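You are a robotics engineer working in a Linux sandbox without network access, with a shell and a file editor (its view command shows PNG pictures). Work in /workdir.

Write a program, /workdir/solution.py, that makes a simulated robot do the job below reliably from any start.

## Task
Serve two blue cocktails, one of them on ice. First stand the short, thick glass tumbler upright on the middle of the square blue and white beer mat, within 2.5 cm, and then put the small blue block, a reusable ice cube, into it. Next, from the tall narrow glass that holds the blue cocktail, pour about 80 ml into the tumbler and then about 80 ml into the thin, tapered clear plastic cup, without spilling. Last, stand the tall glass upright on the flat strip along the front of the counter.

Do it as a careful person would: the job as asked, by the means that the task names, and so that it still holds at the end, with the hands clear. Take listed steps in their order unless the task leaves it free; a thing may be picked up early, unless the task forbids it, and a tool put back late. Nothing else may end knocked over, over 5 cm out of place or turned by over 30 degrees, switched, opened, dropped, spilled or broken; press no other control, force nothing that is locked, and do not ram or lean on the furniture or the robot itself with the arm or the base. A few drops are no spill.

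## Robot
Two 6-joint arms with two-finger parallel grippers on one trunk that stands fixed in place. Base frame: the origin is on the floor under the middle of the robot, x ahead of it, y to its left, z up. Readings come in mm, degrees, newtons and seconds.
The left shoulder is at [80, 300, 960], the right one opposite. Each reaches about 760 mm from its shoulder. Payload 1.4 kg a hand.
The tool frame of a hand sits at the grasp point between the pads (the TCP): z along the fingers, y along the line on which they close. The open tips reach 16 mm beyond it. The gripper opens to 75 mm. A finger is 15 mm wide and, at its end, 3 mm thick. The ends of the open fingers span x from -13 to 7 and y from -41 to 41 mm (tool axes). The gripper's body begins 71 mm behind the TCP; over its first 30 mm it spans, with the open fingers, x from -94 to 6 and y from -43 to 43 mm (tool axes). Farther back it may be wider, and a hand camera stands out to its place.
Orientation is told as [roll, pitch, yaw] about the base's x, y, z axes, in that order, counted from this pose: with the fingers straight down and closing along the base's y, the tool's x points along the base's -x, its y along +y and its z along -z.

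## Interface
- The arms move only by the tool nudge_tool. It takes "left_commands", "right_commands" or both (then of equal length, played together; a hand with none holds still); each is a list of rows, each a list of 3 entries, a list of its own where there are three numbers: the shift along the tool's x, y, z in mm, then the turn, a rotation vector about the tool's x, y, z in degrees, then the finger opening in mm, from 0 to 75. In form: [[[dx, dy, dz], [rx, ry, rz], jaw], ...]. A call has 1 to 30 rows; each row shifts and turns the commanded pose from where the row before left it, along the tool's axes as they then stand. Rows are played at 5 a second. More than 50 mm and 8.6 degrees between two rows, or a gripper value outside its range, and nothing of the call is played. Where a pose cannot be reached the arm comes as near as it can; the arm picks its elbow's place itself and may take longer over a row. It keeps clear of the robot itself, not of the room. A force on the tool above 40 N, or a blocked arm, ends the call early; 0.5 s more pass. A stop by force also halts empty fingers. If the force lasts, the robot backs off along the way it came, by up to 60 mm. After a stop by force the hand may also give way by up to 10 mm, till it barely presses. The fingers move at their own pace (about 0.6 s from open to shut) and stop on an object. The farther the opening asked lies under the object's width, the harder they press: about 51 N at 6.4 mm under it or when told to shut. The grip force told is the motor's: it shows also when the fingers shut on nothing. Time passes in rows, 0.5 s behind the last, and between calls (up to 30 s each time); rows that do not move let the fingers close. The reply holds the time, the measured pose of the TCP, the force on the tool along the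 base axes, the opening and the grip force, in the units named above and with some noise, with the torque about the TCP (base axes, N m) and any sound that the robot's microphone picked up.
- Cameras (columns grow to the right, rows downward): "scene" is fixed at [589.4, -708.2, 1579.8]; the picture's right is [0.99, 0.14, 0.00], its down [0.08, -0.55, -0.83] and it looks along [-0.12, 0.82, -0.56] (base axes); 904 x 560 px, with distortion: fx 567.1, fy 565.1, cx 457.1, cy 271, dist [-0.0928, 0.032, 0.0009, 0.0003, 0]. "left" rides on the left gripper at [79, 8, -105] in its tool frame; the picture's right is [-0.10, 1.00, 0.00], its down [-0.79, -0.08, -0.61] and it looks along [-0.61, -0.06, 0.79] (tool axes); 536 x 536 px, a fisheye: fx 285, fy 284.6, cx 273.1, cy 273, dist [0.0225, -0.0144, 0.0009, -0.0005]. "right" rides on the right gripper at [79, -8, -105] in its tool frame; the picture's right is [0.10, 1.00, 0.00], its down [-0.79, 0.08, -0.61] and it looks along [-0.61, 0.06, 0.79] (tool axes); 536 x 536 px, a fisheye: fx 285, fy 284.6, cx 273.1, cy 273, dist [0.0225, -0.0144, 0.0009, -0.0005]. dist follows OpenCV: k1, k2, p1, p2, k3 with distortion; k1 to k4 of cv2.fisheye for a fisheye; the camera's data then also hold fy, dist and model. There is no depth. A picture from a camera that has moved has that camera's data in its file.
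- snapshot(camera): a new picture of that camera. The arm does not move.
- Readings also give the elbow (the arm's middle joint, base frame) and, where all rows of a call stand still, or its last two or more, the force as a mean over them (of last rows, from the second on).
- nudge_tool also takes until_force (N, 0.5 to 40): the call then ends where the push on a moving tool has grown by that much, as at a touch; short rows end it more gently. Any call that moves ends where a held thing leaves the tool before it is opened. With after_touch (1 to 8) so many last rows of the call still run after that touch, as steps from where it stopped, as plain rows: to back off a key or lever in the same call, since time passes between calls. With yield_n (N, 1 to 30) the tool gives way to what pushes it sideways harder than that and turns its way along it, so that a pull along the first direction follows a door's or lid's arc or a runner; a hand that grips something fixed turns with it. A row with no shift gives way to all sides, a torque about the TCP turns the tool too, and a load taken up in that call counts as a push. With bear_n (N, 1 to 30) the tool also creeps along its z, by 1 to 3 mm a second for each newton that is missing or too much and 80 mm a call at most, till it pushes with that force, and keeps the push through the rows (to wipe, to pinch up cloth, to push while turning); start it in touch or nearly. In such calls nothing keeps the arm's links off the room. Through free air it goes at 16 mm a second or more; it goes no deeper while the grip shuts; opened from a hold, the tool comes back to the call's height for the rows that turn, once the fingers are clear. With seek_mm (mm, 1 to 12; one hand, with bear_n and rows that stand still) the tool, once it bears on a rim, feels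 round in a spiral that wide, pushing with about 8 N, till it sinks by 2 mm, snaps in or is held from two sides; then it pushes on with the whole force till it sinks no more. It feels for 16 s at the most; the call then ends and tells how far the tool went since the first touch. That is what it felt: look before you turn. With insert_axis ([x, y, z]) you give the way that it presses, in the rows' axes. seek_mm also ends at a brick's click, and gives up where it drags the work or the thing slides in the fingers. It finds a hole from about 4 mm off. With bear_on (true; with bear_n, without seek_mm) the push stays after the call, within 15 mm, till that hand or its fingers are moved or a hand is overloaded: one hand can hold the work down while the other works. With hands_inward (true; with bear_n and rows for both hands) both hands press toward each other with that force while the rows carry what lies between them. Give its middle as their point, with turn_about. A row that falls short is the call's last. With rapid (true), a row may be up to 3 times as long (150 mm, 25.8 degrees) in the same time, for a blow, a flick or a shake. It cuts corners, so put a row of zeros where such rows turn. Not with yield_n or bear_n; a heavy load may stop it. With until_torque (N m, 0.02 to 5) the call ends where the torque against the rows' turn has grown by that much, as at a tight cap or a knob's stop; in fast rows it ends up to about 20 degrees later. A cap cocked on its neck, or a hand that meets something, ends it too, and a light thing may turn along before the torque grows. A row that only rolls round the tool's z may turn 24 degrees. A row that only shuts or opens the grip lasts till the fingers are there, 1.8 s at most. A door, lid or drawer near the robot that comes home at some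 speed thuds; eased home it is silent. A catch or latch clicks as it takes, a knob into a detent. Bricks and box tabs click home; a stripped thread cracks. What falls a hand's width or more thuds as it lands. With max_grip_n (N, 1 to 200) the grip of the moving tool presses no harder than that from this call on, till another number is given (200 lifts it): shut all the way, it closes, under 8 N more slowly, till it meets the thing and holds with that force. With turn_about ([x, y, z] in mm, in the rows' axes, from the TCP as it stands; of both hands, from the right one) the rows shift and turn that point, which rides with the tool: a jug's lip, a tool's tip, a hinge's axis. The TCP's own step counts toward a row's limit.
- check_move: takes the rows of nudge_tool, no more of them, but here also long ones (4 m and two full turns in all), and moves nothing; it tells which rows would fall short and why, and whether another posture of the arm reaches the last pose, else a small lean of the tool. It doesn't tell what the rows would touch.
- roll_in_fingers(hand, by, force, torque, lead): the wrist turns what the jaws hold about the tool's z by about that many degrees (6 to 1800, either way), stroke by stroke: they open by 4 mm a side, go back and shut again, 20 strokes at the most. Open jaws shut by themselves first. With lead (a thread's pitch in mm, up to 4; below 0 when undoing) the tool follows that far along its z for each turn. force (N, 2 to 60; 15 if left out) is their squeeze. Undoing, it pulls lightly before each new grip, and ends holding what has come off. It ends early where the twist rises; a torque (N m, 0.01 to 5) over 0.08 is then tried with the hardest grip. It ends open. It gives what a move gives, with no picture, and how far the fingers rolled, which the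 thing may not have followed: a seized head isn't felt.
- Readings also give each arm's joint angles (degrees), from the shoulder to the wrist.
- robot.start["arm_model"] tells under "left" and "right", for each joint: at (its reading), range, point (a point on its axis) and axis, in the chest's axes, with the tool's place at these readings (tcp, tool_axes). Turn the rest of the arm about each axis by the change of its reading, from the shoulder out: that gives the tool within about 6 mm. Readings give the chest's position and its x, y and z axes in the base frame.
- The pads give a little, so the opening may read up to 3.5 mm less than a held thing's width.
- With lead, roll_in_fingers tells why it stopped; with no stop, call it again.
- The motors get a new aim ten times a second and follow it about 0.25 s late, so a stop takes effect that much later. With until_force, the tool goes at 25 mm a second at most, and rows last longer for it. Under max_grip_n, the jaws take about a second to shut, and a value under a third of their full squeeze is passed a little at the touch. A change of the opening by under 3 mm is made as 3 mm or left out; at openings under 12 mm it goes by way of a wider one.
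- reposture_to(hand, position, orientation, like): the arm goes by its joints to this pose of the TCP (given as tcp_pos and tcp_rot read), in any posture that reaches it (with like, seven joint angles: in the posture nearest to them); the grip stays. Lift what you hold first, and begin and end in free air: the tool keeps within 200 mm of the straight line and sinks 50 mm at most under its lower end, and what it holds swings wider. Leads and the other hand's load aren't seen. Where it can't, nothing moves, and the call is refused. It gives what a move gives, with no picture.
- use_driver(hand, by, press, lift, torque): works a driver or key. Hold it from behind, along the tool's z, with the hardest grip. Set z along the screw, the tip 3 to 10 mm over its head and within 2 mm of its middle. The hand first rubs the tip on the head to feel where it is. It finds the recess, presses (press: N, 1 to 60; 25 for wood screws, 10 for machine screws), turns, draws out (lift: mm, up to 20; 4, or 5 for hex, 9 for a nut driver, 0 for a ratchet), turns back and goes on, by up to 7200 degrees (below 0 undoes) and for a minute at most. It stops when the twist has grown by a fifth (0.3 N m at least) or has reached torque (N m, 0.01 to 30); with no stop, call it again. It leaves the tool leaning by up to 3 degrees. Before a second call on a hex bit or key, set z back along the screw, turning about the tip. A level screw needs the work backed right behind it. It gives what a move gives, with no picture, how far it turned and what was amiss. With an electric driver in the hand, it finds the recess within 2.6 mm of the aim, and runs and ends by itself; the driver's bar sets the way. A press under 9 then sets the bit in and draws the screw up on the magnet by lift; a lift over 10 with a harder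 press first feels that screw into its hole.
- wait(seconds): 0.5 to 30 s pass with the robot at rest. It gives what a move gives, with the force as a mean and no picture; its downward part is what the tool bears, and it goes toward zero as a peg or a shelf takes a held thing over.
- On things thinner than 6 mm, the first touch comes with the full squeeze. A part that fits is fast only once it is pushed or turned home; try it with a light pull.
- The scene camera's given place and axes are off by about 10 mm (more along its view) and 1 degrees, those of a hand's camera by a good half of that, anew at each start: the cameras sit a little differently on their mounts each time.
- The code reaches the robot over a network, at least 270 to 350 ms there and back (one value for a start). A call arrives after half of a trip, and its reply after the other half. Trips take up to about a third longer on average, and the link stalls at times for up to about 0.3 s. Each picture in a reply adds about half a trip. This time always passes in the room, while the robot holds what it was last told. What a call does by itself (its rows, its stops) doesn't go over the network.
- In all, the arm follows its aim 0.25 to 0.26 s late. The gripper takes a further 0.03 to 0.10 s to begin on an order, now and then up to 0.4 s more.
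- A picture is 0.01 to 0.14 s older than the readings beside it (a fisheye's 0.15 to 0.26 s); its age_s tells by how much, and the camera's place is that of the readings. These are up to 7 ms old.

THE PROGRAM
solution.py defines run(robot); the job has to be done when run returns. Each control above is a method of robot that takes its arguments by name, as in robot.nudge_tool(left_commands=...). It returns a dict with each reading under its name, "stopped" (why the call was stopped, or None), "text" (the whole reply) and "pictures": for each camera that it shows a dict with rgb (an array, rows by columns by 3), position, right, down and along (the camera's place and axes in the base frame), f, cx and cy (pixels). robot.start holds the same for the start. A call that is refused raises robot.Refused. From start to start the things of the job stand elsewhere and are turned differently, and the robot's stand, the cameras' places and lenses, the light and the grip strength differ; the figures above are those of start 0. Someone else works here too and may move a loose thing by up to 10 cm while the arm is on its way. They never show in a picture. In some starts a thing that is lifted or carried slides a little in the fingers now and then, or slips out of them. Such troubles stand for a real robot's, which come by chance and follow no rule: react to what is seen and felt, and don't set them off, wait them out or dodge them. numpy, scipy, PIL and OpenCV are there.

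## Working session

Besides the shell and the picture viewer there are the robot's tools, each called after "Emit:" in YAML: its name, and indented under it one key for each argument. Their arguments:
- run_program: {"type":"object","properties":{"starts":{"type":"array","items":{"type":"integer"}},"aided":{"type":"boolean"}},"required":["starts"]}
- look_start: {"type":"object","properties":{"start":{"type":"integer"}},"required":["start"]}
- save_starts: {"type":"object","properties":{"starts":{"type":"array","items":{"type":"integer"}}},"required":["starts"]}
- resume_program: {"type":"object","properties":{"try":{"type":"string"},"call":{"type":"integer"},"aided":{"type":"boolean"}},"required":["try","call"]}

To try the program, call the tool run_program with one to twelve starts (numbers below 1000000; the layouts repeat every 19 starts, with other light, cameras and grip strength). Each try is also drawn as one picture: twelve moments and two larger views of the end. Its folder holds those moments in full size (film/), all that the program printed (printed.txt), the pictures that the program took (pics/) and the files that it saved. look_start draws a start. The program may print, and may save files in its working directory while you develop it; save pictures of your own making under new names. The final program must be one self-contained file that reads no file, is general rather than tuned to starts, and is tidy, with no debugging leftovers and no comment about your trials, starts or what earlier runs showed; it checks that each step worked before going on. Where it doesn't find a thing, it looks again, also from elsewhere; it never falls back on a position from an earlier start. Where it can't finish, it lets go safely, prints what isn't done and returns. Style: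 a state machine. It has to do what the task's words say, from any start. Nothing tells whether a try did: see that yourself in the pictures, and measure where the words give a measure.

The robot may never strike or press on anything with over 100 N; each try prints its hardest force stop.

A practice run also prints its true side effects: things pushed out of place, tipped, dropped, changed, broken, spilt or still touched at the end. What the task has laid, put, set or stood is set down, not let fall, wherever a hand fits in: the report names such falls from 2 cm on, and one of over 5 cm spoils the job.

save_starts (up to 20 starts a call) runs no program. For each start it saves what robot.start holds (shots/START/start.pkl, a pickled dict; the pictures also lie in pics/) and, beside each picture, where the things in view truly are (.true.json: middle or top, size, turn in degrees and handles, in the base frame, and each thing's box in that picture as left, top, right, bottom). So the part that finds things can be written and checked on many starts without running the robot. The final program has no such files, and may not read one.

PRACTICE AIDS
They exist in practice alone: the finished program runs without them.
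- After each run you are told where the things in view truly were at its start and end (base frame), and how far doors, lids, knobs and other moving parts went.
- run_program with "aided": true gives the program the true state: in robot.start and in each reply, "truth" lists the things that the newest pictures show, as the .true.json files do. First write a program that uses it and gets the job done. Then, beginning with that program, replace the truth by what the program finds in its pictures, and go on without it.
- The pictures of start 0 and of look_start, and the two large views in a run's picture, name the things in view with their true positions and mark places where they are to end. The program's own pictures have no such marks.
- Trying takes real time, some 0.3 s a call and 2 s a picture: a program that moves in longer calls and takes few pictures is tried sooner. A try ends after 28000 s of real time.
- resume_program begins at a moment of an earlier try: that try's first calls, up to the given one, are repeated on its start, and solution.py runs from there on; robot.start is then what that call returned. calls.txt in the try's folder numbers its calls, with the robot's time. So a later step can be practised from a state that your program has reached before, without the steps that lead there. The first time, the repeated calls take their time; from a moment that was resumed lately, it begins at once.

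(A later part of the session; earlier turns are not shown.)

```bash
cd /workdir && cat dev/cam.py | sed -n 1,80p; ls runs/008_start0/pics | head -100 | tr '\n' ' '; head -30 runs/008_start0/calls.txt; dev/notes.sh 'GAUGE|TIP|== pour' runs/008_start0
```

```text
import numpy as np, cv2, json, pickle, glob, os
from kin import *
class Cam:
    def __init__(s,d):
        s.rgb=d.get('rgb'); s.p=np.array(d['position'],float)
        M=np.array([d['right'],d['down'],d['along']],float).T
        u,_,vt=np.linalg.svd(M); s.R=u@vt
        s.fx,s.fy,s.cx,s.cy=d['f'],d.get('fy',d['f']),d['cx'],d['cy']
        s.k=np.array(d['dist'],float); s.fish=d.get('model')=='fisheye'
    def pc(s,Q):
        Q=np.asarray(Q,float)
        x,y,z=Q[...,0],Q[...,1],Q[...,2]
        if s.fish:
            r=np.hypot(x,y)+1e-9; t=np.arctan2(r,z); t2=t*t; k=s.k
            g=t*(1+t2*(k[0]+t2*(k[1]+t2*(k[2]+t2*k[3]))))/r
            a,b=x*g,y*g
        else:
            z=np.maximum(z,1e-3); x=x/z;y=y/z; r2=x*x+y*y; k=s.k
            g=1+r2*(k[0]+r2*(k[1]+r2*k[4]))
            a=x*g+2*k[2]*x*y+k[3]*(r2+2*x*x); b=y*g+k[2]*(r2+2*y*y)+2*k[3]*x*y
        return np.stack([s.fx*a+s.cx,s.fy*b+s.cy],-1)
    def proj(s,P): return s.pc((np.asarray(P,float)-s.p)@s.R)
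    def rayc(s,uv):
        uv=np.asarray(uv,float); a=(uv[...,0]-s.cx)/s.fx; b=(uv[...,1]-s.cy)/s.fy; k=s.k
        if s.fish:
            td=np.hypot(a,b)+1e-12; t=td.copy()
            for _ in range(8):
                t2=t*t; t=td/(1+t2*(k[0]+t2*(k[1]+t2*(k[2]+t2*k[3]))))
            return np.stack([a/td*np.sin(t),b/td*np.sin(t),np.cos(t)],-1)
        x,y=a.copy(),b.copy()
        for _ in range(10):
            r2=x*x+y*y; g=1+r2*(k[0]+r2*(k[1]+r2*k[4]))
            x,y=(a-2*k[2]*x*y-k[3]*(r2+2*x*x))/g,(b-k[2]*(r2+2*y*y)-2*k[3]*x*y)/g
        v=np.stack([x,y,np.ones_like(x)],-1); return v/np.linalg.norm(v,axis=-1,keepdims=True)
    def ray(s,uv): return s.rayc(uv)@s.R.T
    def hit(s,uv,z):
        d=s.ray(uv); return s.p+d*((z-s.p[2])/d[...,2])[...,None]
def load(png):
    d=json.load(open(png[:-4]+'.json')); d['rgb']=cv2.imread(png)[:,:,::-1].copy(); return d
def runpics(run):
    log=pickle.load(open(run+'/log.pkl','rb'))
    fs=[f for f in sorted(glob.glob(run+'/pics/*.png'),key=lambda f:int(os.path.basename(f).split('_')[0])) if not os.path.basename(f).startswith('000_')]
    out=[]; last=log[0]; k=0
    for r in log[1:]:
        if 'left_tcp_pos' in r: last=r
        for c in r['pictures']:
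            out.append(dict(file=fs[k],cam=c,r=r,last=last,tag=r.get('tag'),truth={t['name']:t for t in r.get('truth',[])})); k+=1
    return log,out
def circ(c,r,n=60):
    a=np.linspace(0,2*np.pi,n); return np.c_[c[0]+r*np.cos(a),c[1]+r*np.sin(a),np.full(n,c[2])]
def seg(a,b,n=12): return np.linspace(a,b,n)
def curves(T):
    out=[]
    for n,t in T.items():
        if 'size' not in t or 'centre' not in t: continue
        c=np.array(t['centre']); sz=t['size']
        if n in('tumbler','tall glass','plastic cup'):
            out.append(circ([c[0],c[1],t['foot_top_z'][1]],sz[0]/2)); out.append(circ([c[0],c[1],t['foot_top_z'][0]],{'tumbler':35,'tall glass':30,'plastic cup':28}[n]))
        else:
            Rz=rv([0,0,np.radians(t['yaw'])]); h=np.array(sz)/2; c[2]=np.mean(t['foot_top_z'])
            K=[(-1,-1),(1,-1),(1,1),(-1,1)]
            for i in range(4):
                a,b=K[i],K[(i+1)%4]
                for z in(-1,1): out.append(seg(c+Rz@(h*[*a,z]),c+Rz@(h*[*b,z])))
                out.append(seg(c+Rz@(h*[*a,-1]),c+Rz@(h*[*a,1])))
    return out
def draw(cam,cs,S=2,col=(255,0,0),im=None):
    if im is None: im=cv2.resize(cam.rgb,None,fx=S,fy=S,interpolation=cv2.INTER_CUBIC)
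    for c in cs:
        Q=(c-cam.p)@cam.R
        if (Q[:,2]<0).any(): continue
        uv=(cam.proj(c)+0.5)*S-0.5
        cv2.polylines(im,[np.round(uv*16).astype(np.int32)],False,col,1,cv2.LINE_AA,4)
    return im
def save(ims,cols=2,out='/tmp/a.png',rot=True):
    ims=[i[::-1,::-1] if rot and i.shape[0]==i.shape[1] else i for i in ims]
    h=max(i.shape[0] for i in ims); w=max(i.shape[1] for i in ims); cols=min(cols,len(ims))
    W=np.zeros((h*((len(ims)+cols-1)//cols),w*cols,3),np.uint8)
    for k,i in enumerate(ims): W[(k//cols)*h:(k//cols)*h+i.shape[0],(k%cols)*w:(k%cols)*w+i.shape[1]]=i if i.ndim==3 else i[...,None]
    cv2.imwrite(out,W[:,:,::-1])
000_left.json 000_left.png 000_right.json 000_right.png 000_scene.json 000_scene.png 002_left.json 002_left.png 005_right.json 005_right.png 006_scene.json 006_scene.png 008_right.json 008_right.png 012_left.json 012_left.png 015_left.json 015_left.png 019_right.json 019_right.png 023_left.json 023_left.png 027_right.json 027_right.png 030_right.json 030_right.png 034_left.json 034_left.png 038_right.json 038_right.png 042_left.json 042_left.png 046_right.json 046_right.png 049_right.json 049_right.png 053_left.json 053_left.png 057_right.json 057_right.png 061_left.json 061_left.png 064_scene.json 064_scene.png 068_right.json 068_right.png 069_scene.json 069_scene.png 074_left.json 074_left.png 087_left.json 087_left.png 097_left.json 097_left.png 098_scene.json 098_scene.png 101_left.json 101_left.png 113_left.json 113_left.png 115_left.json 115_left.png 117_left.json 117_left.png 119_left.json 119_left.png 131_left.json 131_left.png 132_scene.json 132_scene.png 136_right.json 136_right.png 141_right.json 141_right.png 150_right.json 150_right.png 155_right.json 155_right.png 159_right.json 159_right.png 160_scene.json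 160_scene.png 164_right.json 164_right.png 166_right.json 166_right.png 168_scene.json 168_scene.png 170_right.json 170_right.png 173_right.json 173_right.png 179_right.json 179_right.png 180_scene.json 180_scene.png 184_right.json 184_right.png 190_right.json 190_right.png 1 3.2 s nudge_tool
2 3.7 s snapshot
3 7.3 s nudge_tool
4 7.7 s snapshot
5 8.4 s snapshot
6 13.0 s nudge_tool
7 13.3 s snapshot
8 17.1 s nudge_tool
9 19.7 s nudge_tool
10 20.1 s snapshot
11 24.0 s nudge_tool
12 24.4 s snapshot
13 30.4 s nudge_tool
14 34.2 s nudge_tool
15 34.6 s snapshot
16 39.9 s nudge_tool
17 42.4 s nudge_tool
18 42.8 s snapshot
19 47.2 s nudge_tool
20 50.1 s nudge_tool
21 50.5 s snapshot
22 55.1 s nudge_tool
23 55.4 s snapshot
24 61.2 s nudge_tool
25 64.8 s nudge_tool
26 65.1 s snapshot
27 70.3 s nudge_tool
28 73.8 s nudge_tool
29 74.3 s snapshot
30 79.4 s nudge_tool
### runs/008_start0
#120 t266 == pour
#126 t277 GAUGE 218.71 expected None (94.78, 0.65)
#134 t298 TIP (Pour(target='tumbler', direction=(-43.10), azimuth=(24.89)), 56.29, 69.19) had 69.07
#135 t298 GAUGE 138.91 expected 163.71 (64.57, 0.67)
#135 t298 == pour
#143 t313 GAUGE 156.11 expected 138.91 (71.08, 0.45)
#152 t336 TIP (Pour(target='cup', direction=(76.09), azimuth=(8.09)), (61.32), (72.94)) had 73.12
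#153 t336 GAUGE 119.09 expected 101.11 (57.07, 1.07)
#162 t360 TIP (Pour(target='cup', direction=(76.09), azimuth=(8.09)), (67.12), (77.65)) had 77.91
#163 t360 GAUGE 71.73 expected 76.11 (39.15, 1.14)
```

```bash
cd /workdir/dev && python - <<'E'
import re
s=open('runv.py').read()
s=s.replace("fs={os.path.basename(f).split('_')[0]:f for f in glob.glob(run+'/pics/*.png')}","fs=iter([f for f in sorted(glob.glob(run+'/pics/*.png'),key=lambda f:int(os.path.basename(f).split('_')[0])) if not os.path.basename(f).startswith('000_')])")
s=s.replace("        if i==0 or not r['pictures'] or not want(r): continue\n        (c,_),=r['pictures'].items(); f=fs['%03d'%r['n']]; assert c in f; r['file']=f\n","        if i==0 or not r['pictures']: continue\n        F={c:next(fs) for c in r['pictures']}\n        if not want(r): continue\n        c,f=list(F.items())[0]; assert c in os.path.basename(f),(c,f); r['file']=f\n")
open('runv.py','w').write(s)
E
cat > tlev.py <<'E'
from runv import *
m=module(); ims=[]
for run in sys.argv[1:]:
    for r,h,v,T in replay(m,'/workdir/runs/'+run,lambda r:r['tag']=='pour'):
        print(run,r['file'],r['tag'],r['next']['volume'])
        im=big(v,1); ims.append(label(im[::-1,::-1].copy(),os.path.basename(r['file']))[::-1,::-1])
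save(ims,3)
E
python tlev.py 008_start0
```

```text
008_start0 /workdir/runs/008_start0/pics/155_right.png pour 218.7149912893799
008_start0 /workdir/runs/008_start0/pics/164_right.png pour 138.91301425569927
008_start0 /workdir/runs/008_start0/pics/173_right.png pour 156.11563338080657
008_start0 /workdir/runs/008_start0/pics/184_right.png pour 119.09051786771437
008_start0 /workdir/runs/008_start0/pics/195_right.png pour 71.73727591242074
```

View /tmp/a.png

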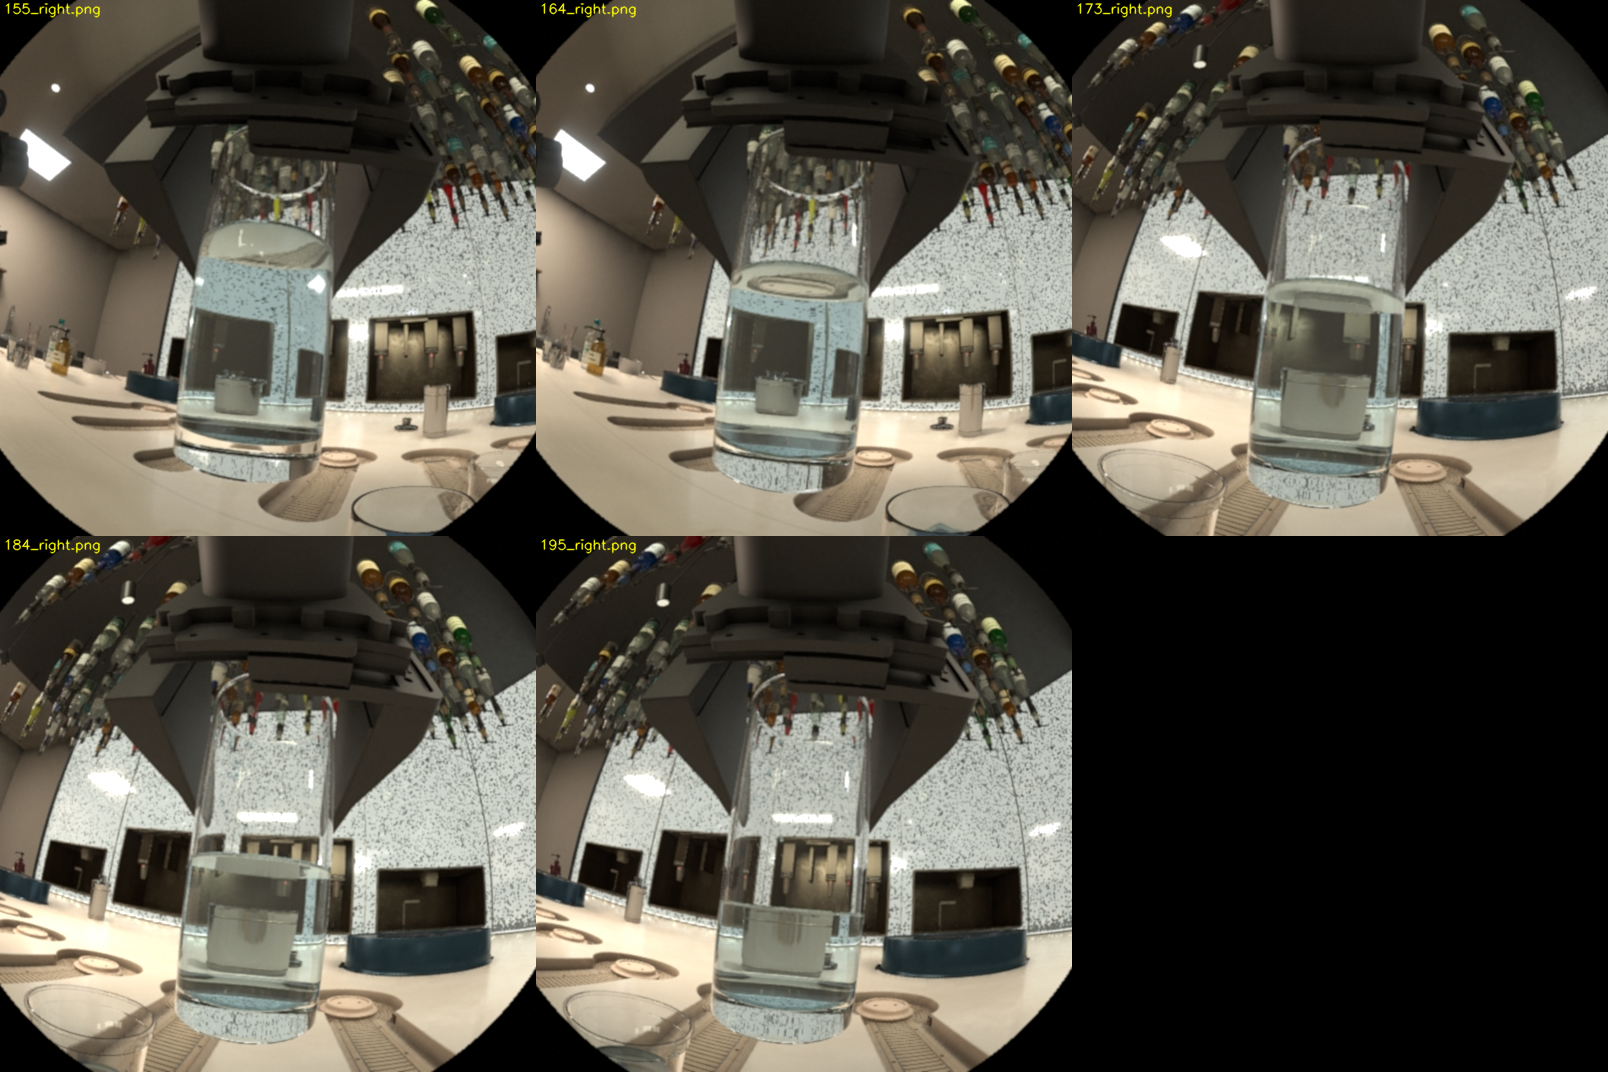

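```bash
cd /workdir/dev && cat > tlev.py <<'E'
from runv import *
m=module(); ims=[]
def ring(h,load,r,z,a0=0,a1=360,n=60): return h.pixels(m.posed(r*m.heading(np.linspace(a0,a1,n))+z*m.UP,load.foot,load.axes))
for run in sys.argv[1:]:
    for r,h,v,T in replay(m,'/workdir/runs/'+run,lambda r:r['tag'] in('pour',) or 'take_glass' in r['tag'] and 'inspect' not in r['tag']):
        if h is None: continue
        print(run,r['file'],r['tag'],r['next']['volume'],h.width())
        im=big(v,2)
        if h.load:
            for rr,z in((30,0),(29,12),(31,150)): dots(im,ring(h,h.load,rr,z,n=30))
        im=im[60:900,330:770] if h.name=='right' else im[60:900,320:760]
        ims.append(label(im[::-1,::-1].copy(),os.path.basename(r['file'])))
save(ims[:8],4)
E
python tlev.py 008_start0
```

```text
008_start0 /workdir/runs/008_start0/pics/141_right.png take_glass/pick None 75.0
008_start0 /workdir/runs/008_start0/pics/155_right.png pour 218.7149912893799 61.2
008_start0 /workdir/runs/008_start0/pics/164_right.png pour 138.91301425569927 61.0
008_start0 /workdir/runs/008_start0/pics/173_right.png pour 156.11563338080657 61.2
008_start0 /workdir/runs/008_start0/pics/184_right.png pour 119.09051786771437 61.2
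008_start0 /workdir/runs/008_start0/pics/195_right.png pour 71.73727591242074 61.2
```

View /tmp/a.png

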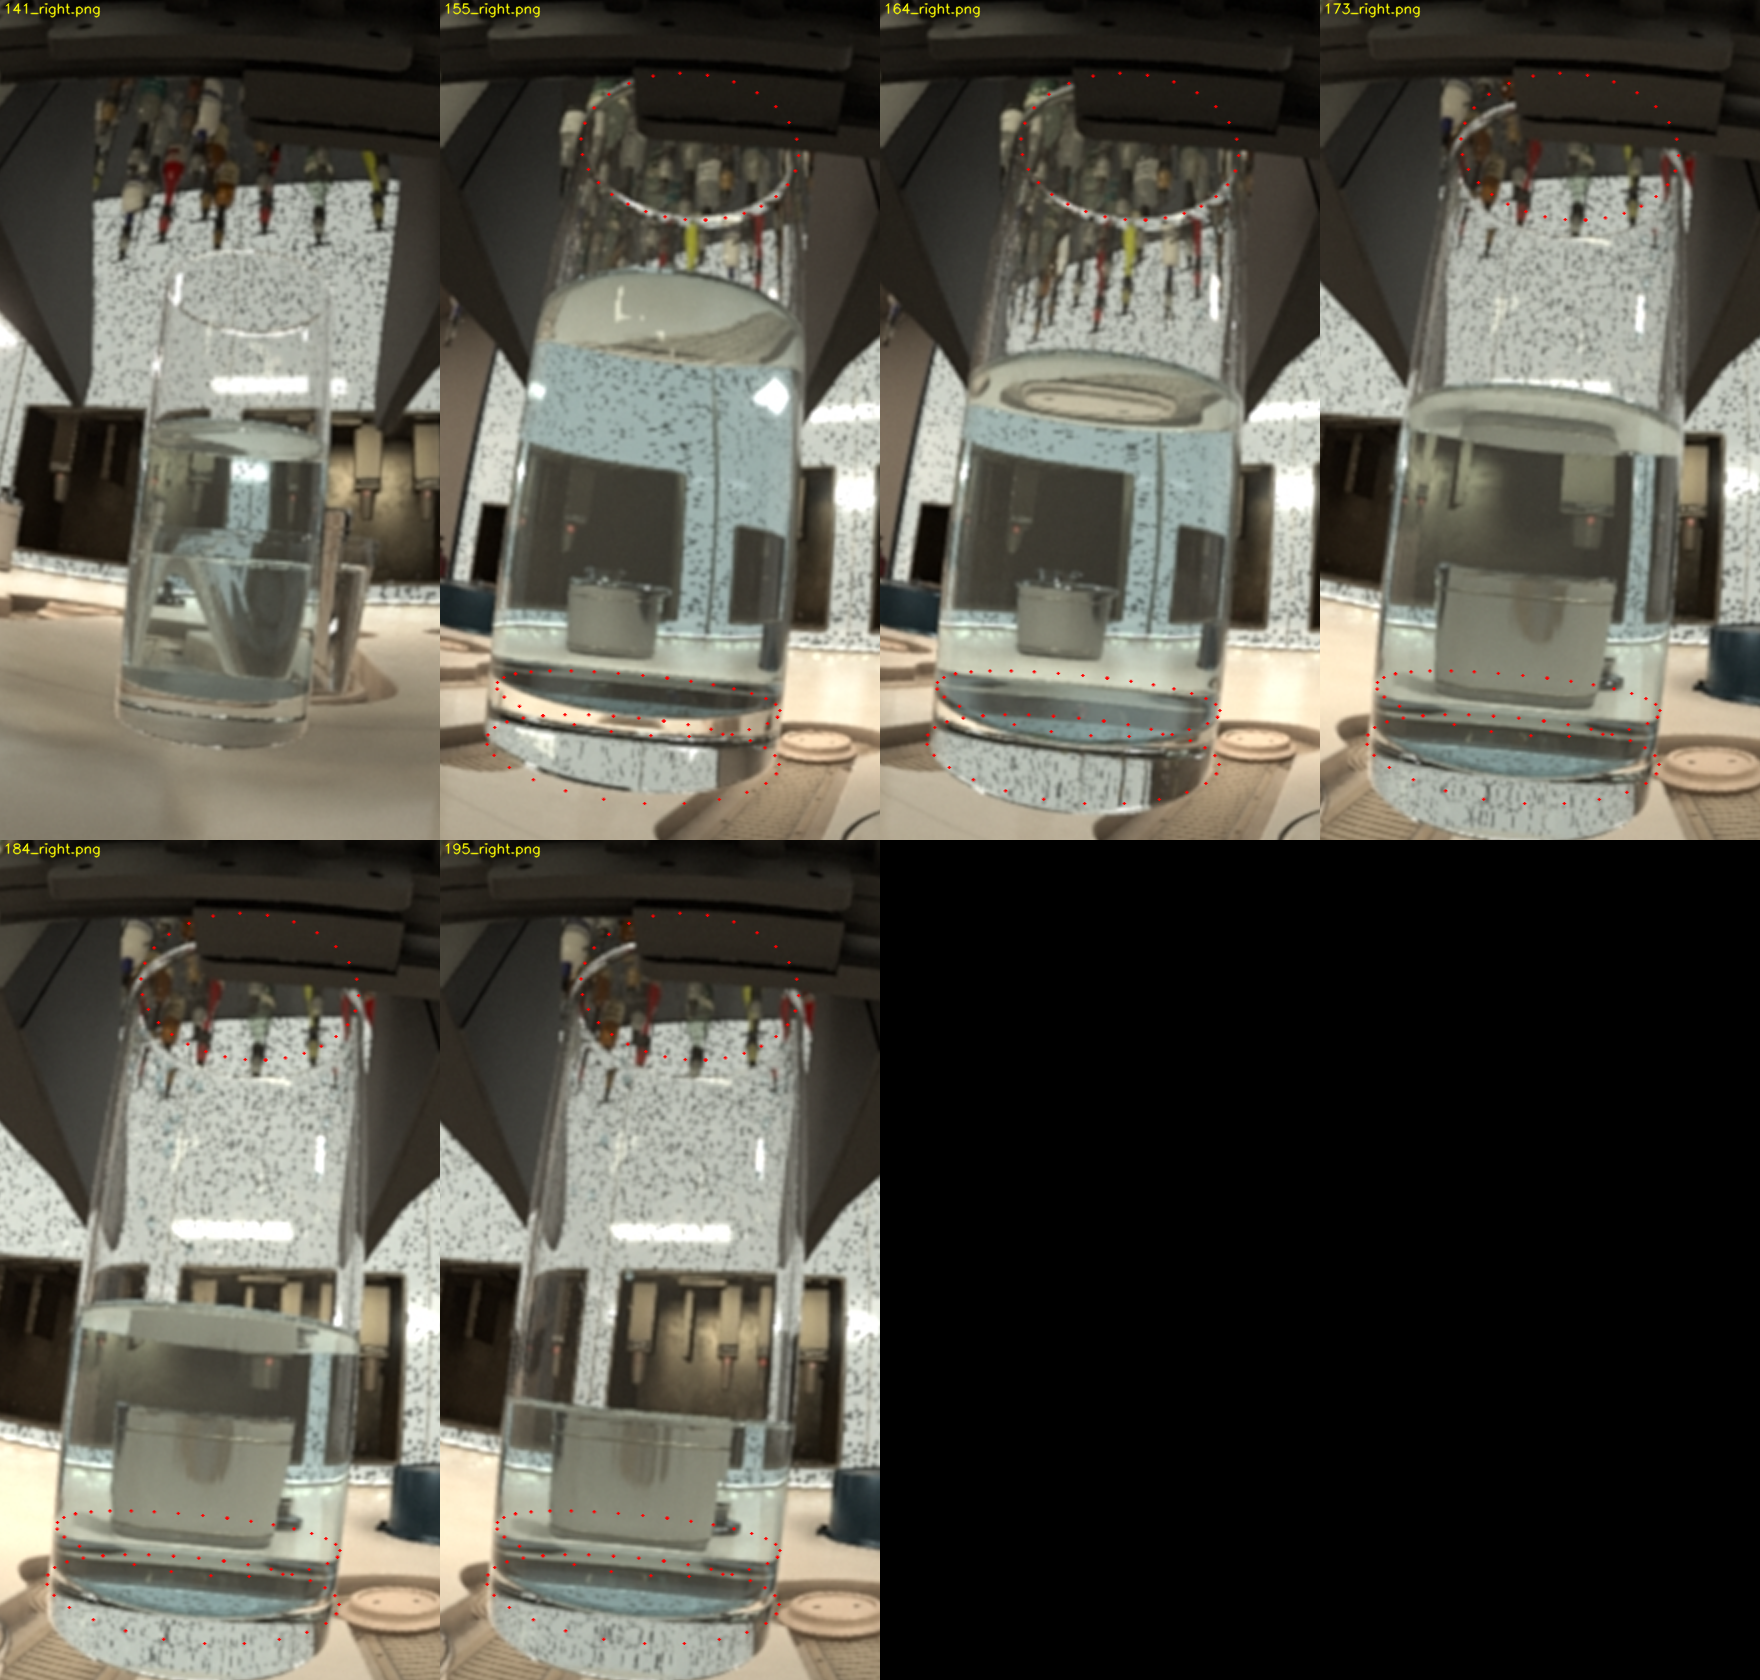

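```bash
cd /workdir/dev && cat > tlev2.py <<'E'
from runv import *
m=module(); ims=[]
for run in sys.argv[1:]:
    for r,h,v,T in replay(m,'/workdir/runs/'+run,lambda r:r['tag'] in('pour',)):
        if h is None: continue
        im=big(v,1)
        im=im[20:450,170:380] if h.name=='right' else im[20:450,165:375]
        ims.append(label(im[::-1,::-1].copy(),run[9:]+':'+os.path.basename(r['file'])[:3]+' %.0f'%r['next']['volume']))
save(ims,8)
E
python tlev2.py 008_start1 008_start5 008_start17; ls ../runs/007_start0/pics/*.png | wc -l
```

```text
5
```

View /tmp/a.png

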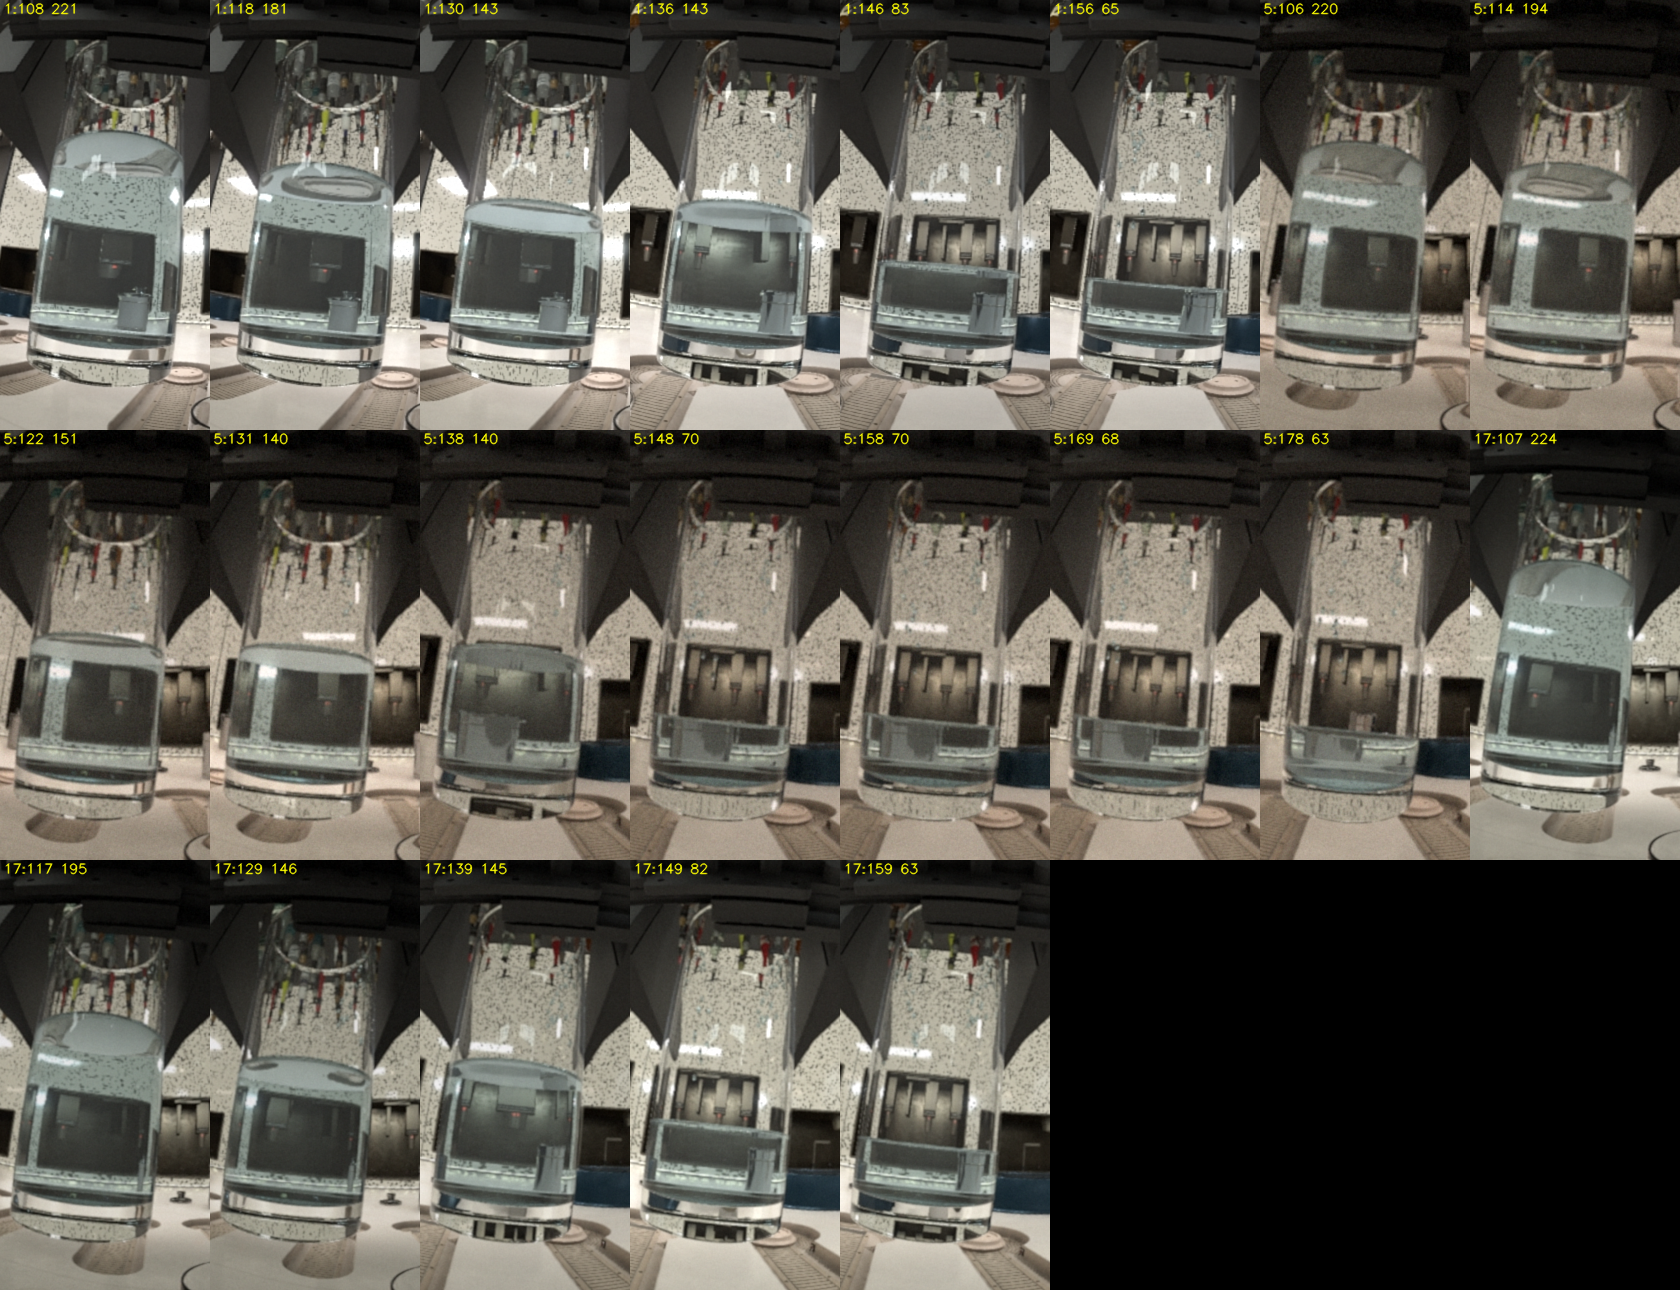

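```bash
cd /workdir/dev && cat > gdata.py <<'E'
"""collects in-hand glass pictures into /tmp/gdata.pkl"""
from runv import *
m=module(); out=[]
for run in sorted(glob.glob('/workdir/runs/*_start*')):
    if int(os.path.basename(run)[:3])<8 or not os.path.exists(run+'/log.pkl'): continue
    for r,h,v,T in replay(m,run,lambda r:'inspect' not in r['tag'] and 'tip' not in r['tag'] and any(k in r['tag'] for k in('pour','take_glass','stand_glass'))):
        if h is None or not h.load and 'pick' not in r['tag']: continue
        pic=load(r['file']); p,A=h.true_pose(v.read_pose,h.offsets)
        g=r['places'].get('glass')
        out.append(dict(name=os.path.basename(run).replace('_start',':')[1:]+':'+os.path.basename(r['file'])[:3],pic=pic,mount=h.mount,pose=(p,A),hand=h.name,width=h.width(),load=h.load and tuple(h.load),
                        place=g,vol=r['next']['volume'],before=r['volume'],tag=r['tag']))
pickle.dump(out,open('/tmp/gdata.pkl','wb')); print(len(out))
E
python gdata.py
cat > tunwrap.py <<'E'
from util import *
m=module(); D=pickle.load(open('/tmp/gdata.pkl','rb')); ims=[]
for d in D:
    if not d['load']: continue
    v=m.View(d['pic']); v.position,v.axes=d['mount']; L=m.Load(*d['load'])
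    eye=(v.position-L.foot)@L.axes; out=m.unit(eye*[1,1,0]); side=np.cross(m.UP,out)
    a,z=np.meshgrid(np.arange(-42,42,.25),np.arange(165,-25,-.33))
    P=a[...,None]*side+z[...,None]*m.UP
    px=v.project(m.posed(P.reshape(-1,3),L.foot,L.axes)).reshape(*a.shape,2).astype(np.float32)
    im=np.clip(cv2.remap(v.rgb,px,None,cv2.INTER_CUBIC),0,255).astype(np.uint8)
    ims.append(label(im,d['name']))
save([ims[i] for i in (0,2,4,5,8,9,11,15,19,20)],5)
E
python tunwrap.py
```

```text
30
```

View /tmp/a.png

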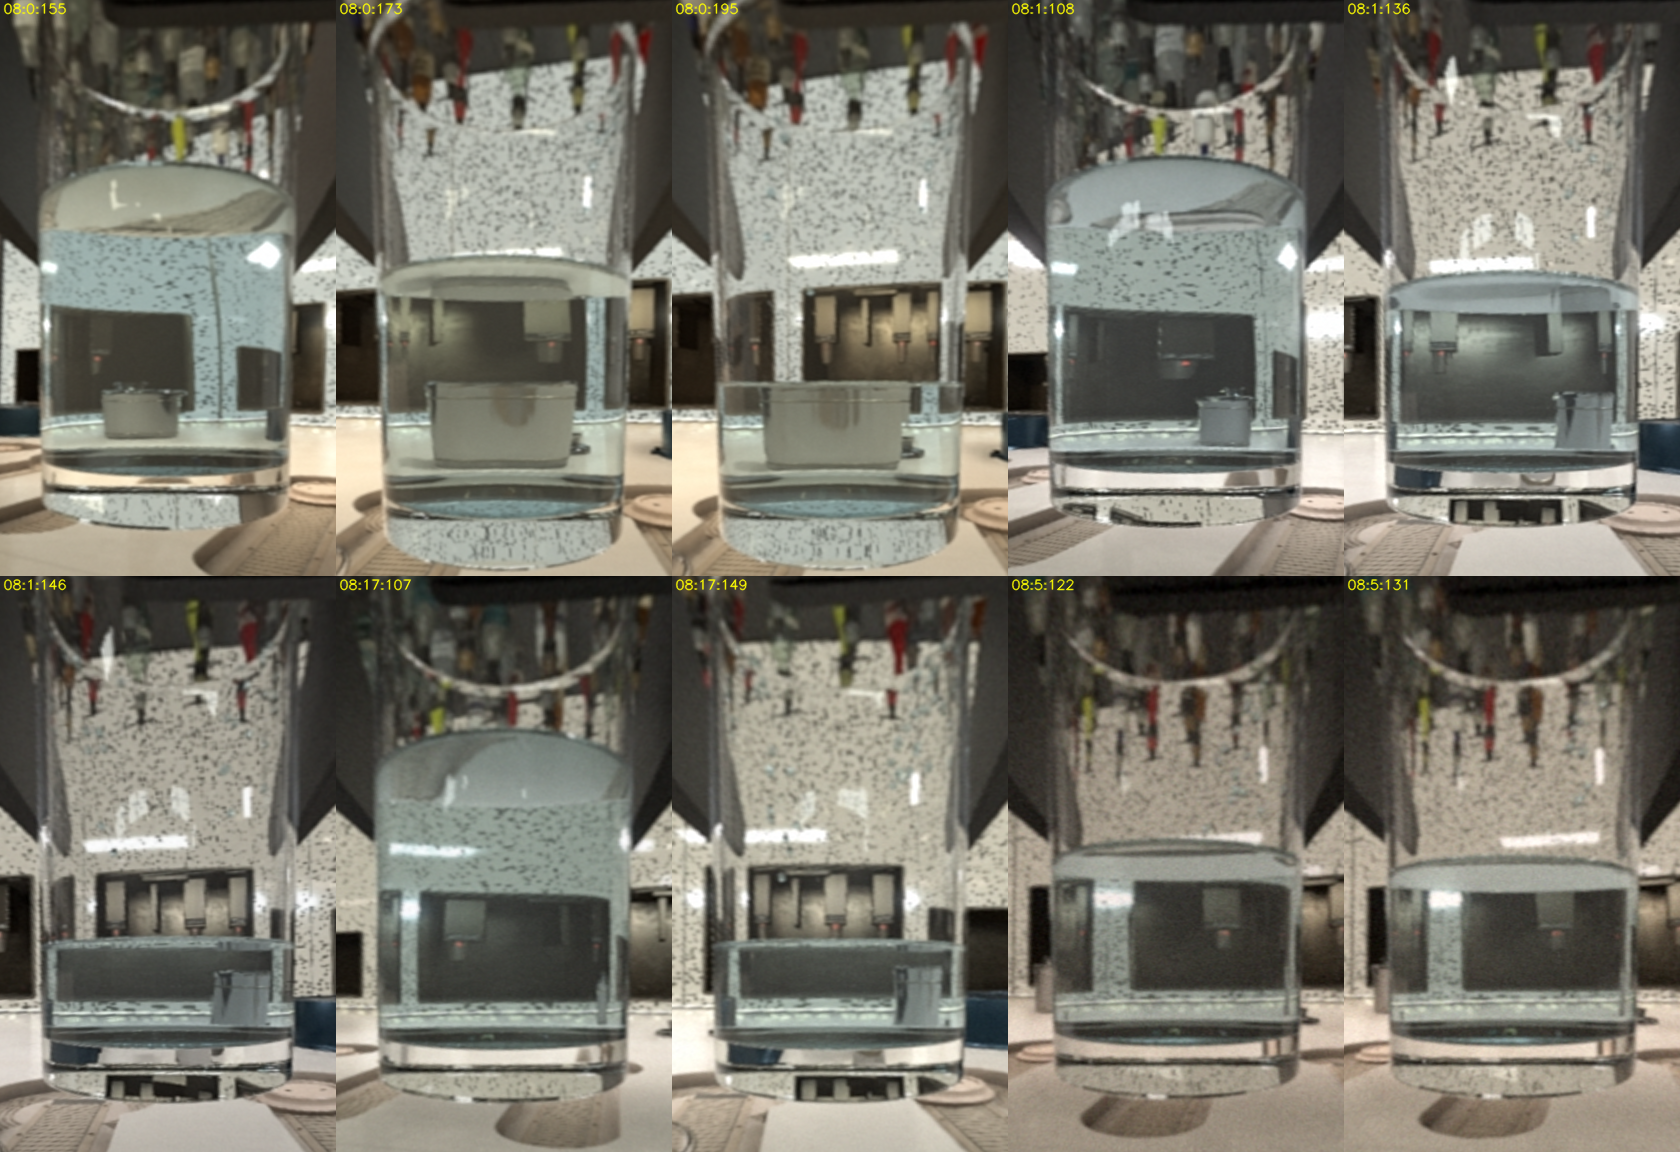

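```bash
cd /workdir/dev && cat > tpose.py <<'E'
from util import *
m=module(); globals().update({k:getattr(m,k) for k in 'UP heading bearing unit posed sample across turn Rotation dot'.split()})
D=pickle.load(open('/tmp/gdata.pkl','rb'))
def grain(view,sigma,eps=0.03):
    logs=np.log(cv2.GaussianBlur(view.rgb,(0,0),0.7)+12)
    gx,gy=(cv2.Sobel(logs,-1,*o,scale=1/8) for o in((1,0),(0,1)))
    xx,xy,yy=(cv2.GaussianBlur((a*b).mean(2),(0,0),sigma) for a,b in((gx,gx),(gx,gy),(gy,gy)))
    t=xx+yy+eps**2
    return (xx-yy)/t,2*xy/t
def outline(eye,R0=30,R1=32,fl=12):
    b=bearing(eye); half=np.degrees(np.arccos(31/np.hypot(*eye[:2])))
    P=[];T=[];G=[]
    def arc(r,z,a,g): P.append(r*heading(b+a)+z*UP); T.append(heading(b+a+90)); G.extend([g]*len(a))
    arc(R0,0,np.linspace(-60,60,30),0); arc(R0,fl,np.linspace(-55,55,30),1); arc(31,149.5,np.linspace(30,330,50),2)
    z=np.linspace(3,140,35)
    for s in(-1,1): P.append((R0+(R1-R0)*z/150)[:,None]*heading(b+s*half)+z[:,None]*UP); T.append(0*P[-1]+UP); G.extend([3]*len(z))
    return np.concatenate(P),np.concatenate(T),np.array(G)
def fitpose(v,L,rng,**kw):
    eye=(v.position-L.foot)@L.axes; P,T,G=outline(eye,**kw); P=posed(P,L.foot,L.axes); T=T@L.axes.T
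    n=across(v.project(P+.1*T)-v.project(P)); c2,s2=n[:,0]**2-n[:,1]**2,2*n[:,0]*n[:,1]
    ax=L.axes[:,2]; y=np.array([0,1.,0]); f=np.cross(y,ax); basis=np.array([ax,f,y])
    prior=np.array([8,4,1.5,6,1.5]); mean=np.array([-4.,0,0,0,0]); cov=np.diag(prior**2)
    def pose(X): return Rotation.from_rotvec(X[:,3:4]*y+X[:,4:5]*f,degrees=True).as_matrix(),X[:,:3]@basis
    for it,(N,sig) in enumerate([(4000,2),(2000,1.5),(1000,1.5),(1000,1),(600,1),(600,.7),(600,.7)]):
        C,S=grain(v,sig); X=rng.multivariate_normal(mean,cov,N); R,t=pose(X)
        px=v.project(posed(P,t,R).astype(np.float32)); E=sample(C,px)*c2+sample(S,px)*s2
        sc=E.mean(1)-0.01*((X/prior)**2).sum(1); top=np.argsort(-sc)[:40]
        mean=X[top].mean(0); cov=1.5*np.cov(X[top].T)+np.diag((prior/60)**2)
    k=top[0]; return X[k],sc[k],[E[k][G==g].mean() for g in range(4)],px[k],L._replace(foot=R[k]@L.foot+t[k],axes=R[k]@L.axes)
def each():
    for d in D:
        if not d['load']: continue
        v=m.View(d['pic']); v.position,v.axes=d['mount']; yield d,v,m.Load(*d['load'])
if __name__=='__main__':
    ims=[]; rng=np.random.default_rng(0)
    for d,v,L in each():
        t0=time.time(); x,sc,g,px,L2=fitpose(v,L,rng); print(d['name'],x,'%.2f'%sc,np.array(g),fitpose(v,L,rng)[0],'%.2f'%(time.time()-t0))
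        im=dots(big(v,2),px)[40:900,330:770]; ims.append(label(im[::-1,::-1].copy(),d['name']))
    save([ims[i] for i in (0,1,2,5,9,11,19,25)],4)
E
python tpose.py
```

```text
08:0:155 [ 8.83  4.62  1.3   2.27 -0.25] 0.61 [0.77 0.65 0.51 0.69] [3.23 0.07 0.29 0.52 0.14] 0.49
08:0:164 [-3.06  0.54  0.18 -3.99  0.41] 0.63 [0.6  0.81 0.51 0.68] [-3.09  0.54  0.16 -3.89  0.41] 0.46
08:0:173 [-8.47  1.89 -0.24 -1.48  0.75] 0.61 [0.53 0.7  0.49 0.74] [-8.44  1.78 -0.23 -1.55  0.76] 0.46
08:0:184 [-8.72  1.94 -0.31 -1.56  0.77] 0.60 [0.56 0.68 0.47 0.72] [-8.73  1.9  -0.25 -1.51  0.74] 0.46
08:0:195 [-8.56  1.81 -0.42 -1.55  0.71] 0.58 [0.53 0.64 0.47 0.69] [-9.42  1.65 -0.54 -2.36  0.75] 0.44
08:1:108 [7.63 3.34 0.61 1.48 0.05] 0.64 [0.78 0.65 0.55 0.67] [7.61 3.42 0.57 1.32 0.08] 0.44
08:1:118 [ 3.56 -1.1  -0.18  1.18  0.21] 0.63 [0.45 0.92 0.51 0.68] [ 3.44 -0.72 -0.38  0.76  0.5 ] 0.45
08:1:130 [ 3.41 -1.4  -0.02  0.86 -0.01] 0.64 [0.53 0.92 0.51 0.68] [ 3.73 -1.66 -0.06  0.73  0.01] 0.43
08:1:136 [ 7.13  3.11 -0.32  2.36  0.01] 0.62 [0.73 0.73 0.38 0.75] [ 7.1   3.02 -0.32  2.4   0.04] 0.44
08:1:146 [ 7.14  4.15 -0.56  1.34 -0.13] 0.61 [0.76 0.76 0.36 0.71] [ 7.12  4.1  -0.53  1.5  -0.11] 0.46
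08:1:156 [ 7.32  3.81 -0.51  1.43  0.13] 0.62 [0.81 0.74 0.36 0.72] [ 7.3   3.85 -0.45  1.46  0.12] 0.42
08:17:107 [ 7.11  4.15  0.68  1.57 -0.15] 0.61 [0.78 0.73 0.53 0.59] [ 7.16  4.15  0.74  1.59 -0.08] 0.45
08:17:117 [ 2.72  0.42  0.39  0.14 -0.15] 0.63 [0.59 0.9  0.46 0.66] [ 2.59  0.72  0.42  0.82 -0.24] 0.43
08:17:129 [ 7.33  3.54 -0.18  2.05  0.54] 0.61 [0.7  0.7  0.44 0.71] [ 7.32  3.44 -0.21  2.11  0.56] 0.42
08:17:139 [ 6.4   6.92  0.45  0.77 -0.71] 0.59 [0.79 0.73 0.38 0.69] [ 6.42  6.94  0.54  0.75 -0.75] 0.42
08:17:149 [ 6.19  7.58  0.69  0.28 -0.69] 0.58 [0.81 0.76 0.34 0.69] [ 6.2   7.68  0.68  0.14 -0.73] 0.41
08:17:159 [ 6.27  7.71  0.84 -0.03 -0.82] 0.57 [0.79 0.75 0.35 0.69] [ 6.24  7.53  0.73  0.02 -0.76] 0.43
08:5:106 [ 9.21  5.44  1.29  1.76 -0.81] 0.59 [0.68 0.73 0.54 0.63] [ 9.22  5.61  1.27  1.65 -0.73] 0.44
08:5:114 [ 9.4   5.41  1.45  1.9  -0.87] 0.57 [0.7  0.71 0.56 0.58] [ 9.37  5.4   1.49  1.82 -0.81] 0.43
08:5:122 [ 4.29  1.86  0.42 -0.58 -0.26] 0.60 [0.51 0.86 0.57 0.57] [ 4.31  1.78  0.51 -0.37 -0.23] 0.44
08:5:131 [9.25 6.88 0.82 0.5  0.28] 0.58 [0.76 0.73 0.53 0.61] [9.3  6.81 0.82 0.51 0.33] 0.43
08:5:138 [ 8.86  6.4  -0.33  1.54 -0.44] 0.59 [0.76 0.76 0.31 0.74] [ 8.8   6.66 -0.06  1.59 -0.61] 0.42
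08:5:148 [ 4.16  0.49  0.41 -1.71 -0.53] 0.57 [0.65 0.77 0.32 0.65] [ 4.14  0.56  0.5  -1.81 -0.66] 0.41
08:5:158 [ 4.26  0.24 -0.61 -1.94  0.63] 0.55 [0.58 0.75 0.32 0.65] [ 4.29  0.49 -0.77 -2.12  0.58] 0.42
08:5:169 [ 3.72  1.7   1.08 -2.01 -1.21] 0.56 [0.56 0.74 0.34 0.67] [ 4.17  0.46  0.31 -1.98 -0.56] 0.42
08:5:178 [ 0.55  2.47 -0.6  -6.74  0.33] 0.52 [0.55 0.66 0.27 0.68] [ 0.58  2.44 -0.64 -6.74  0.32] 0.42
```

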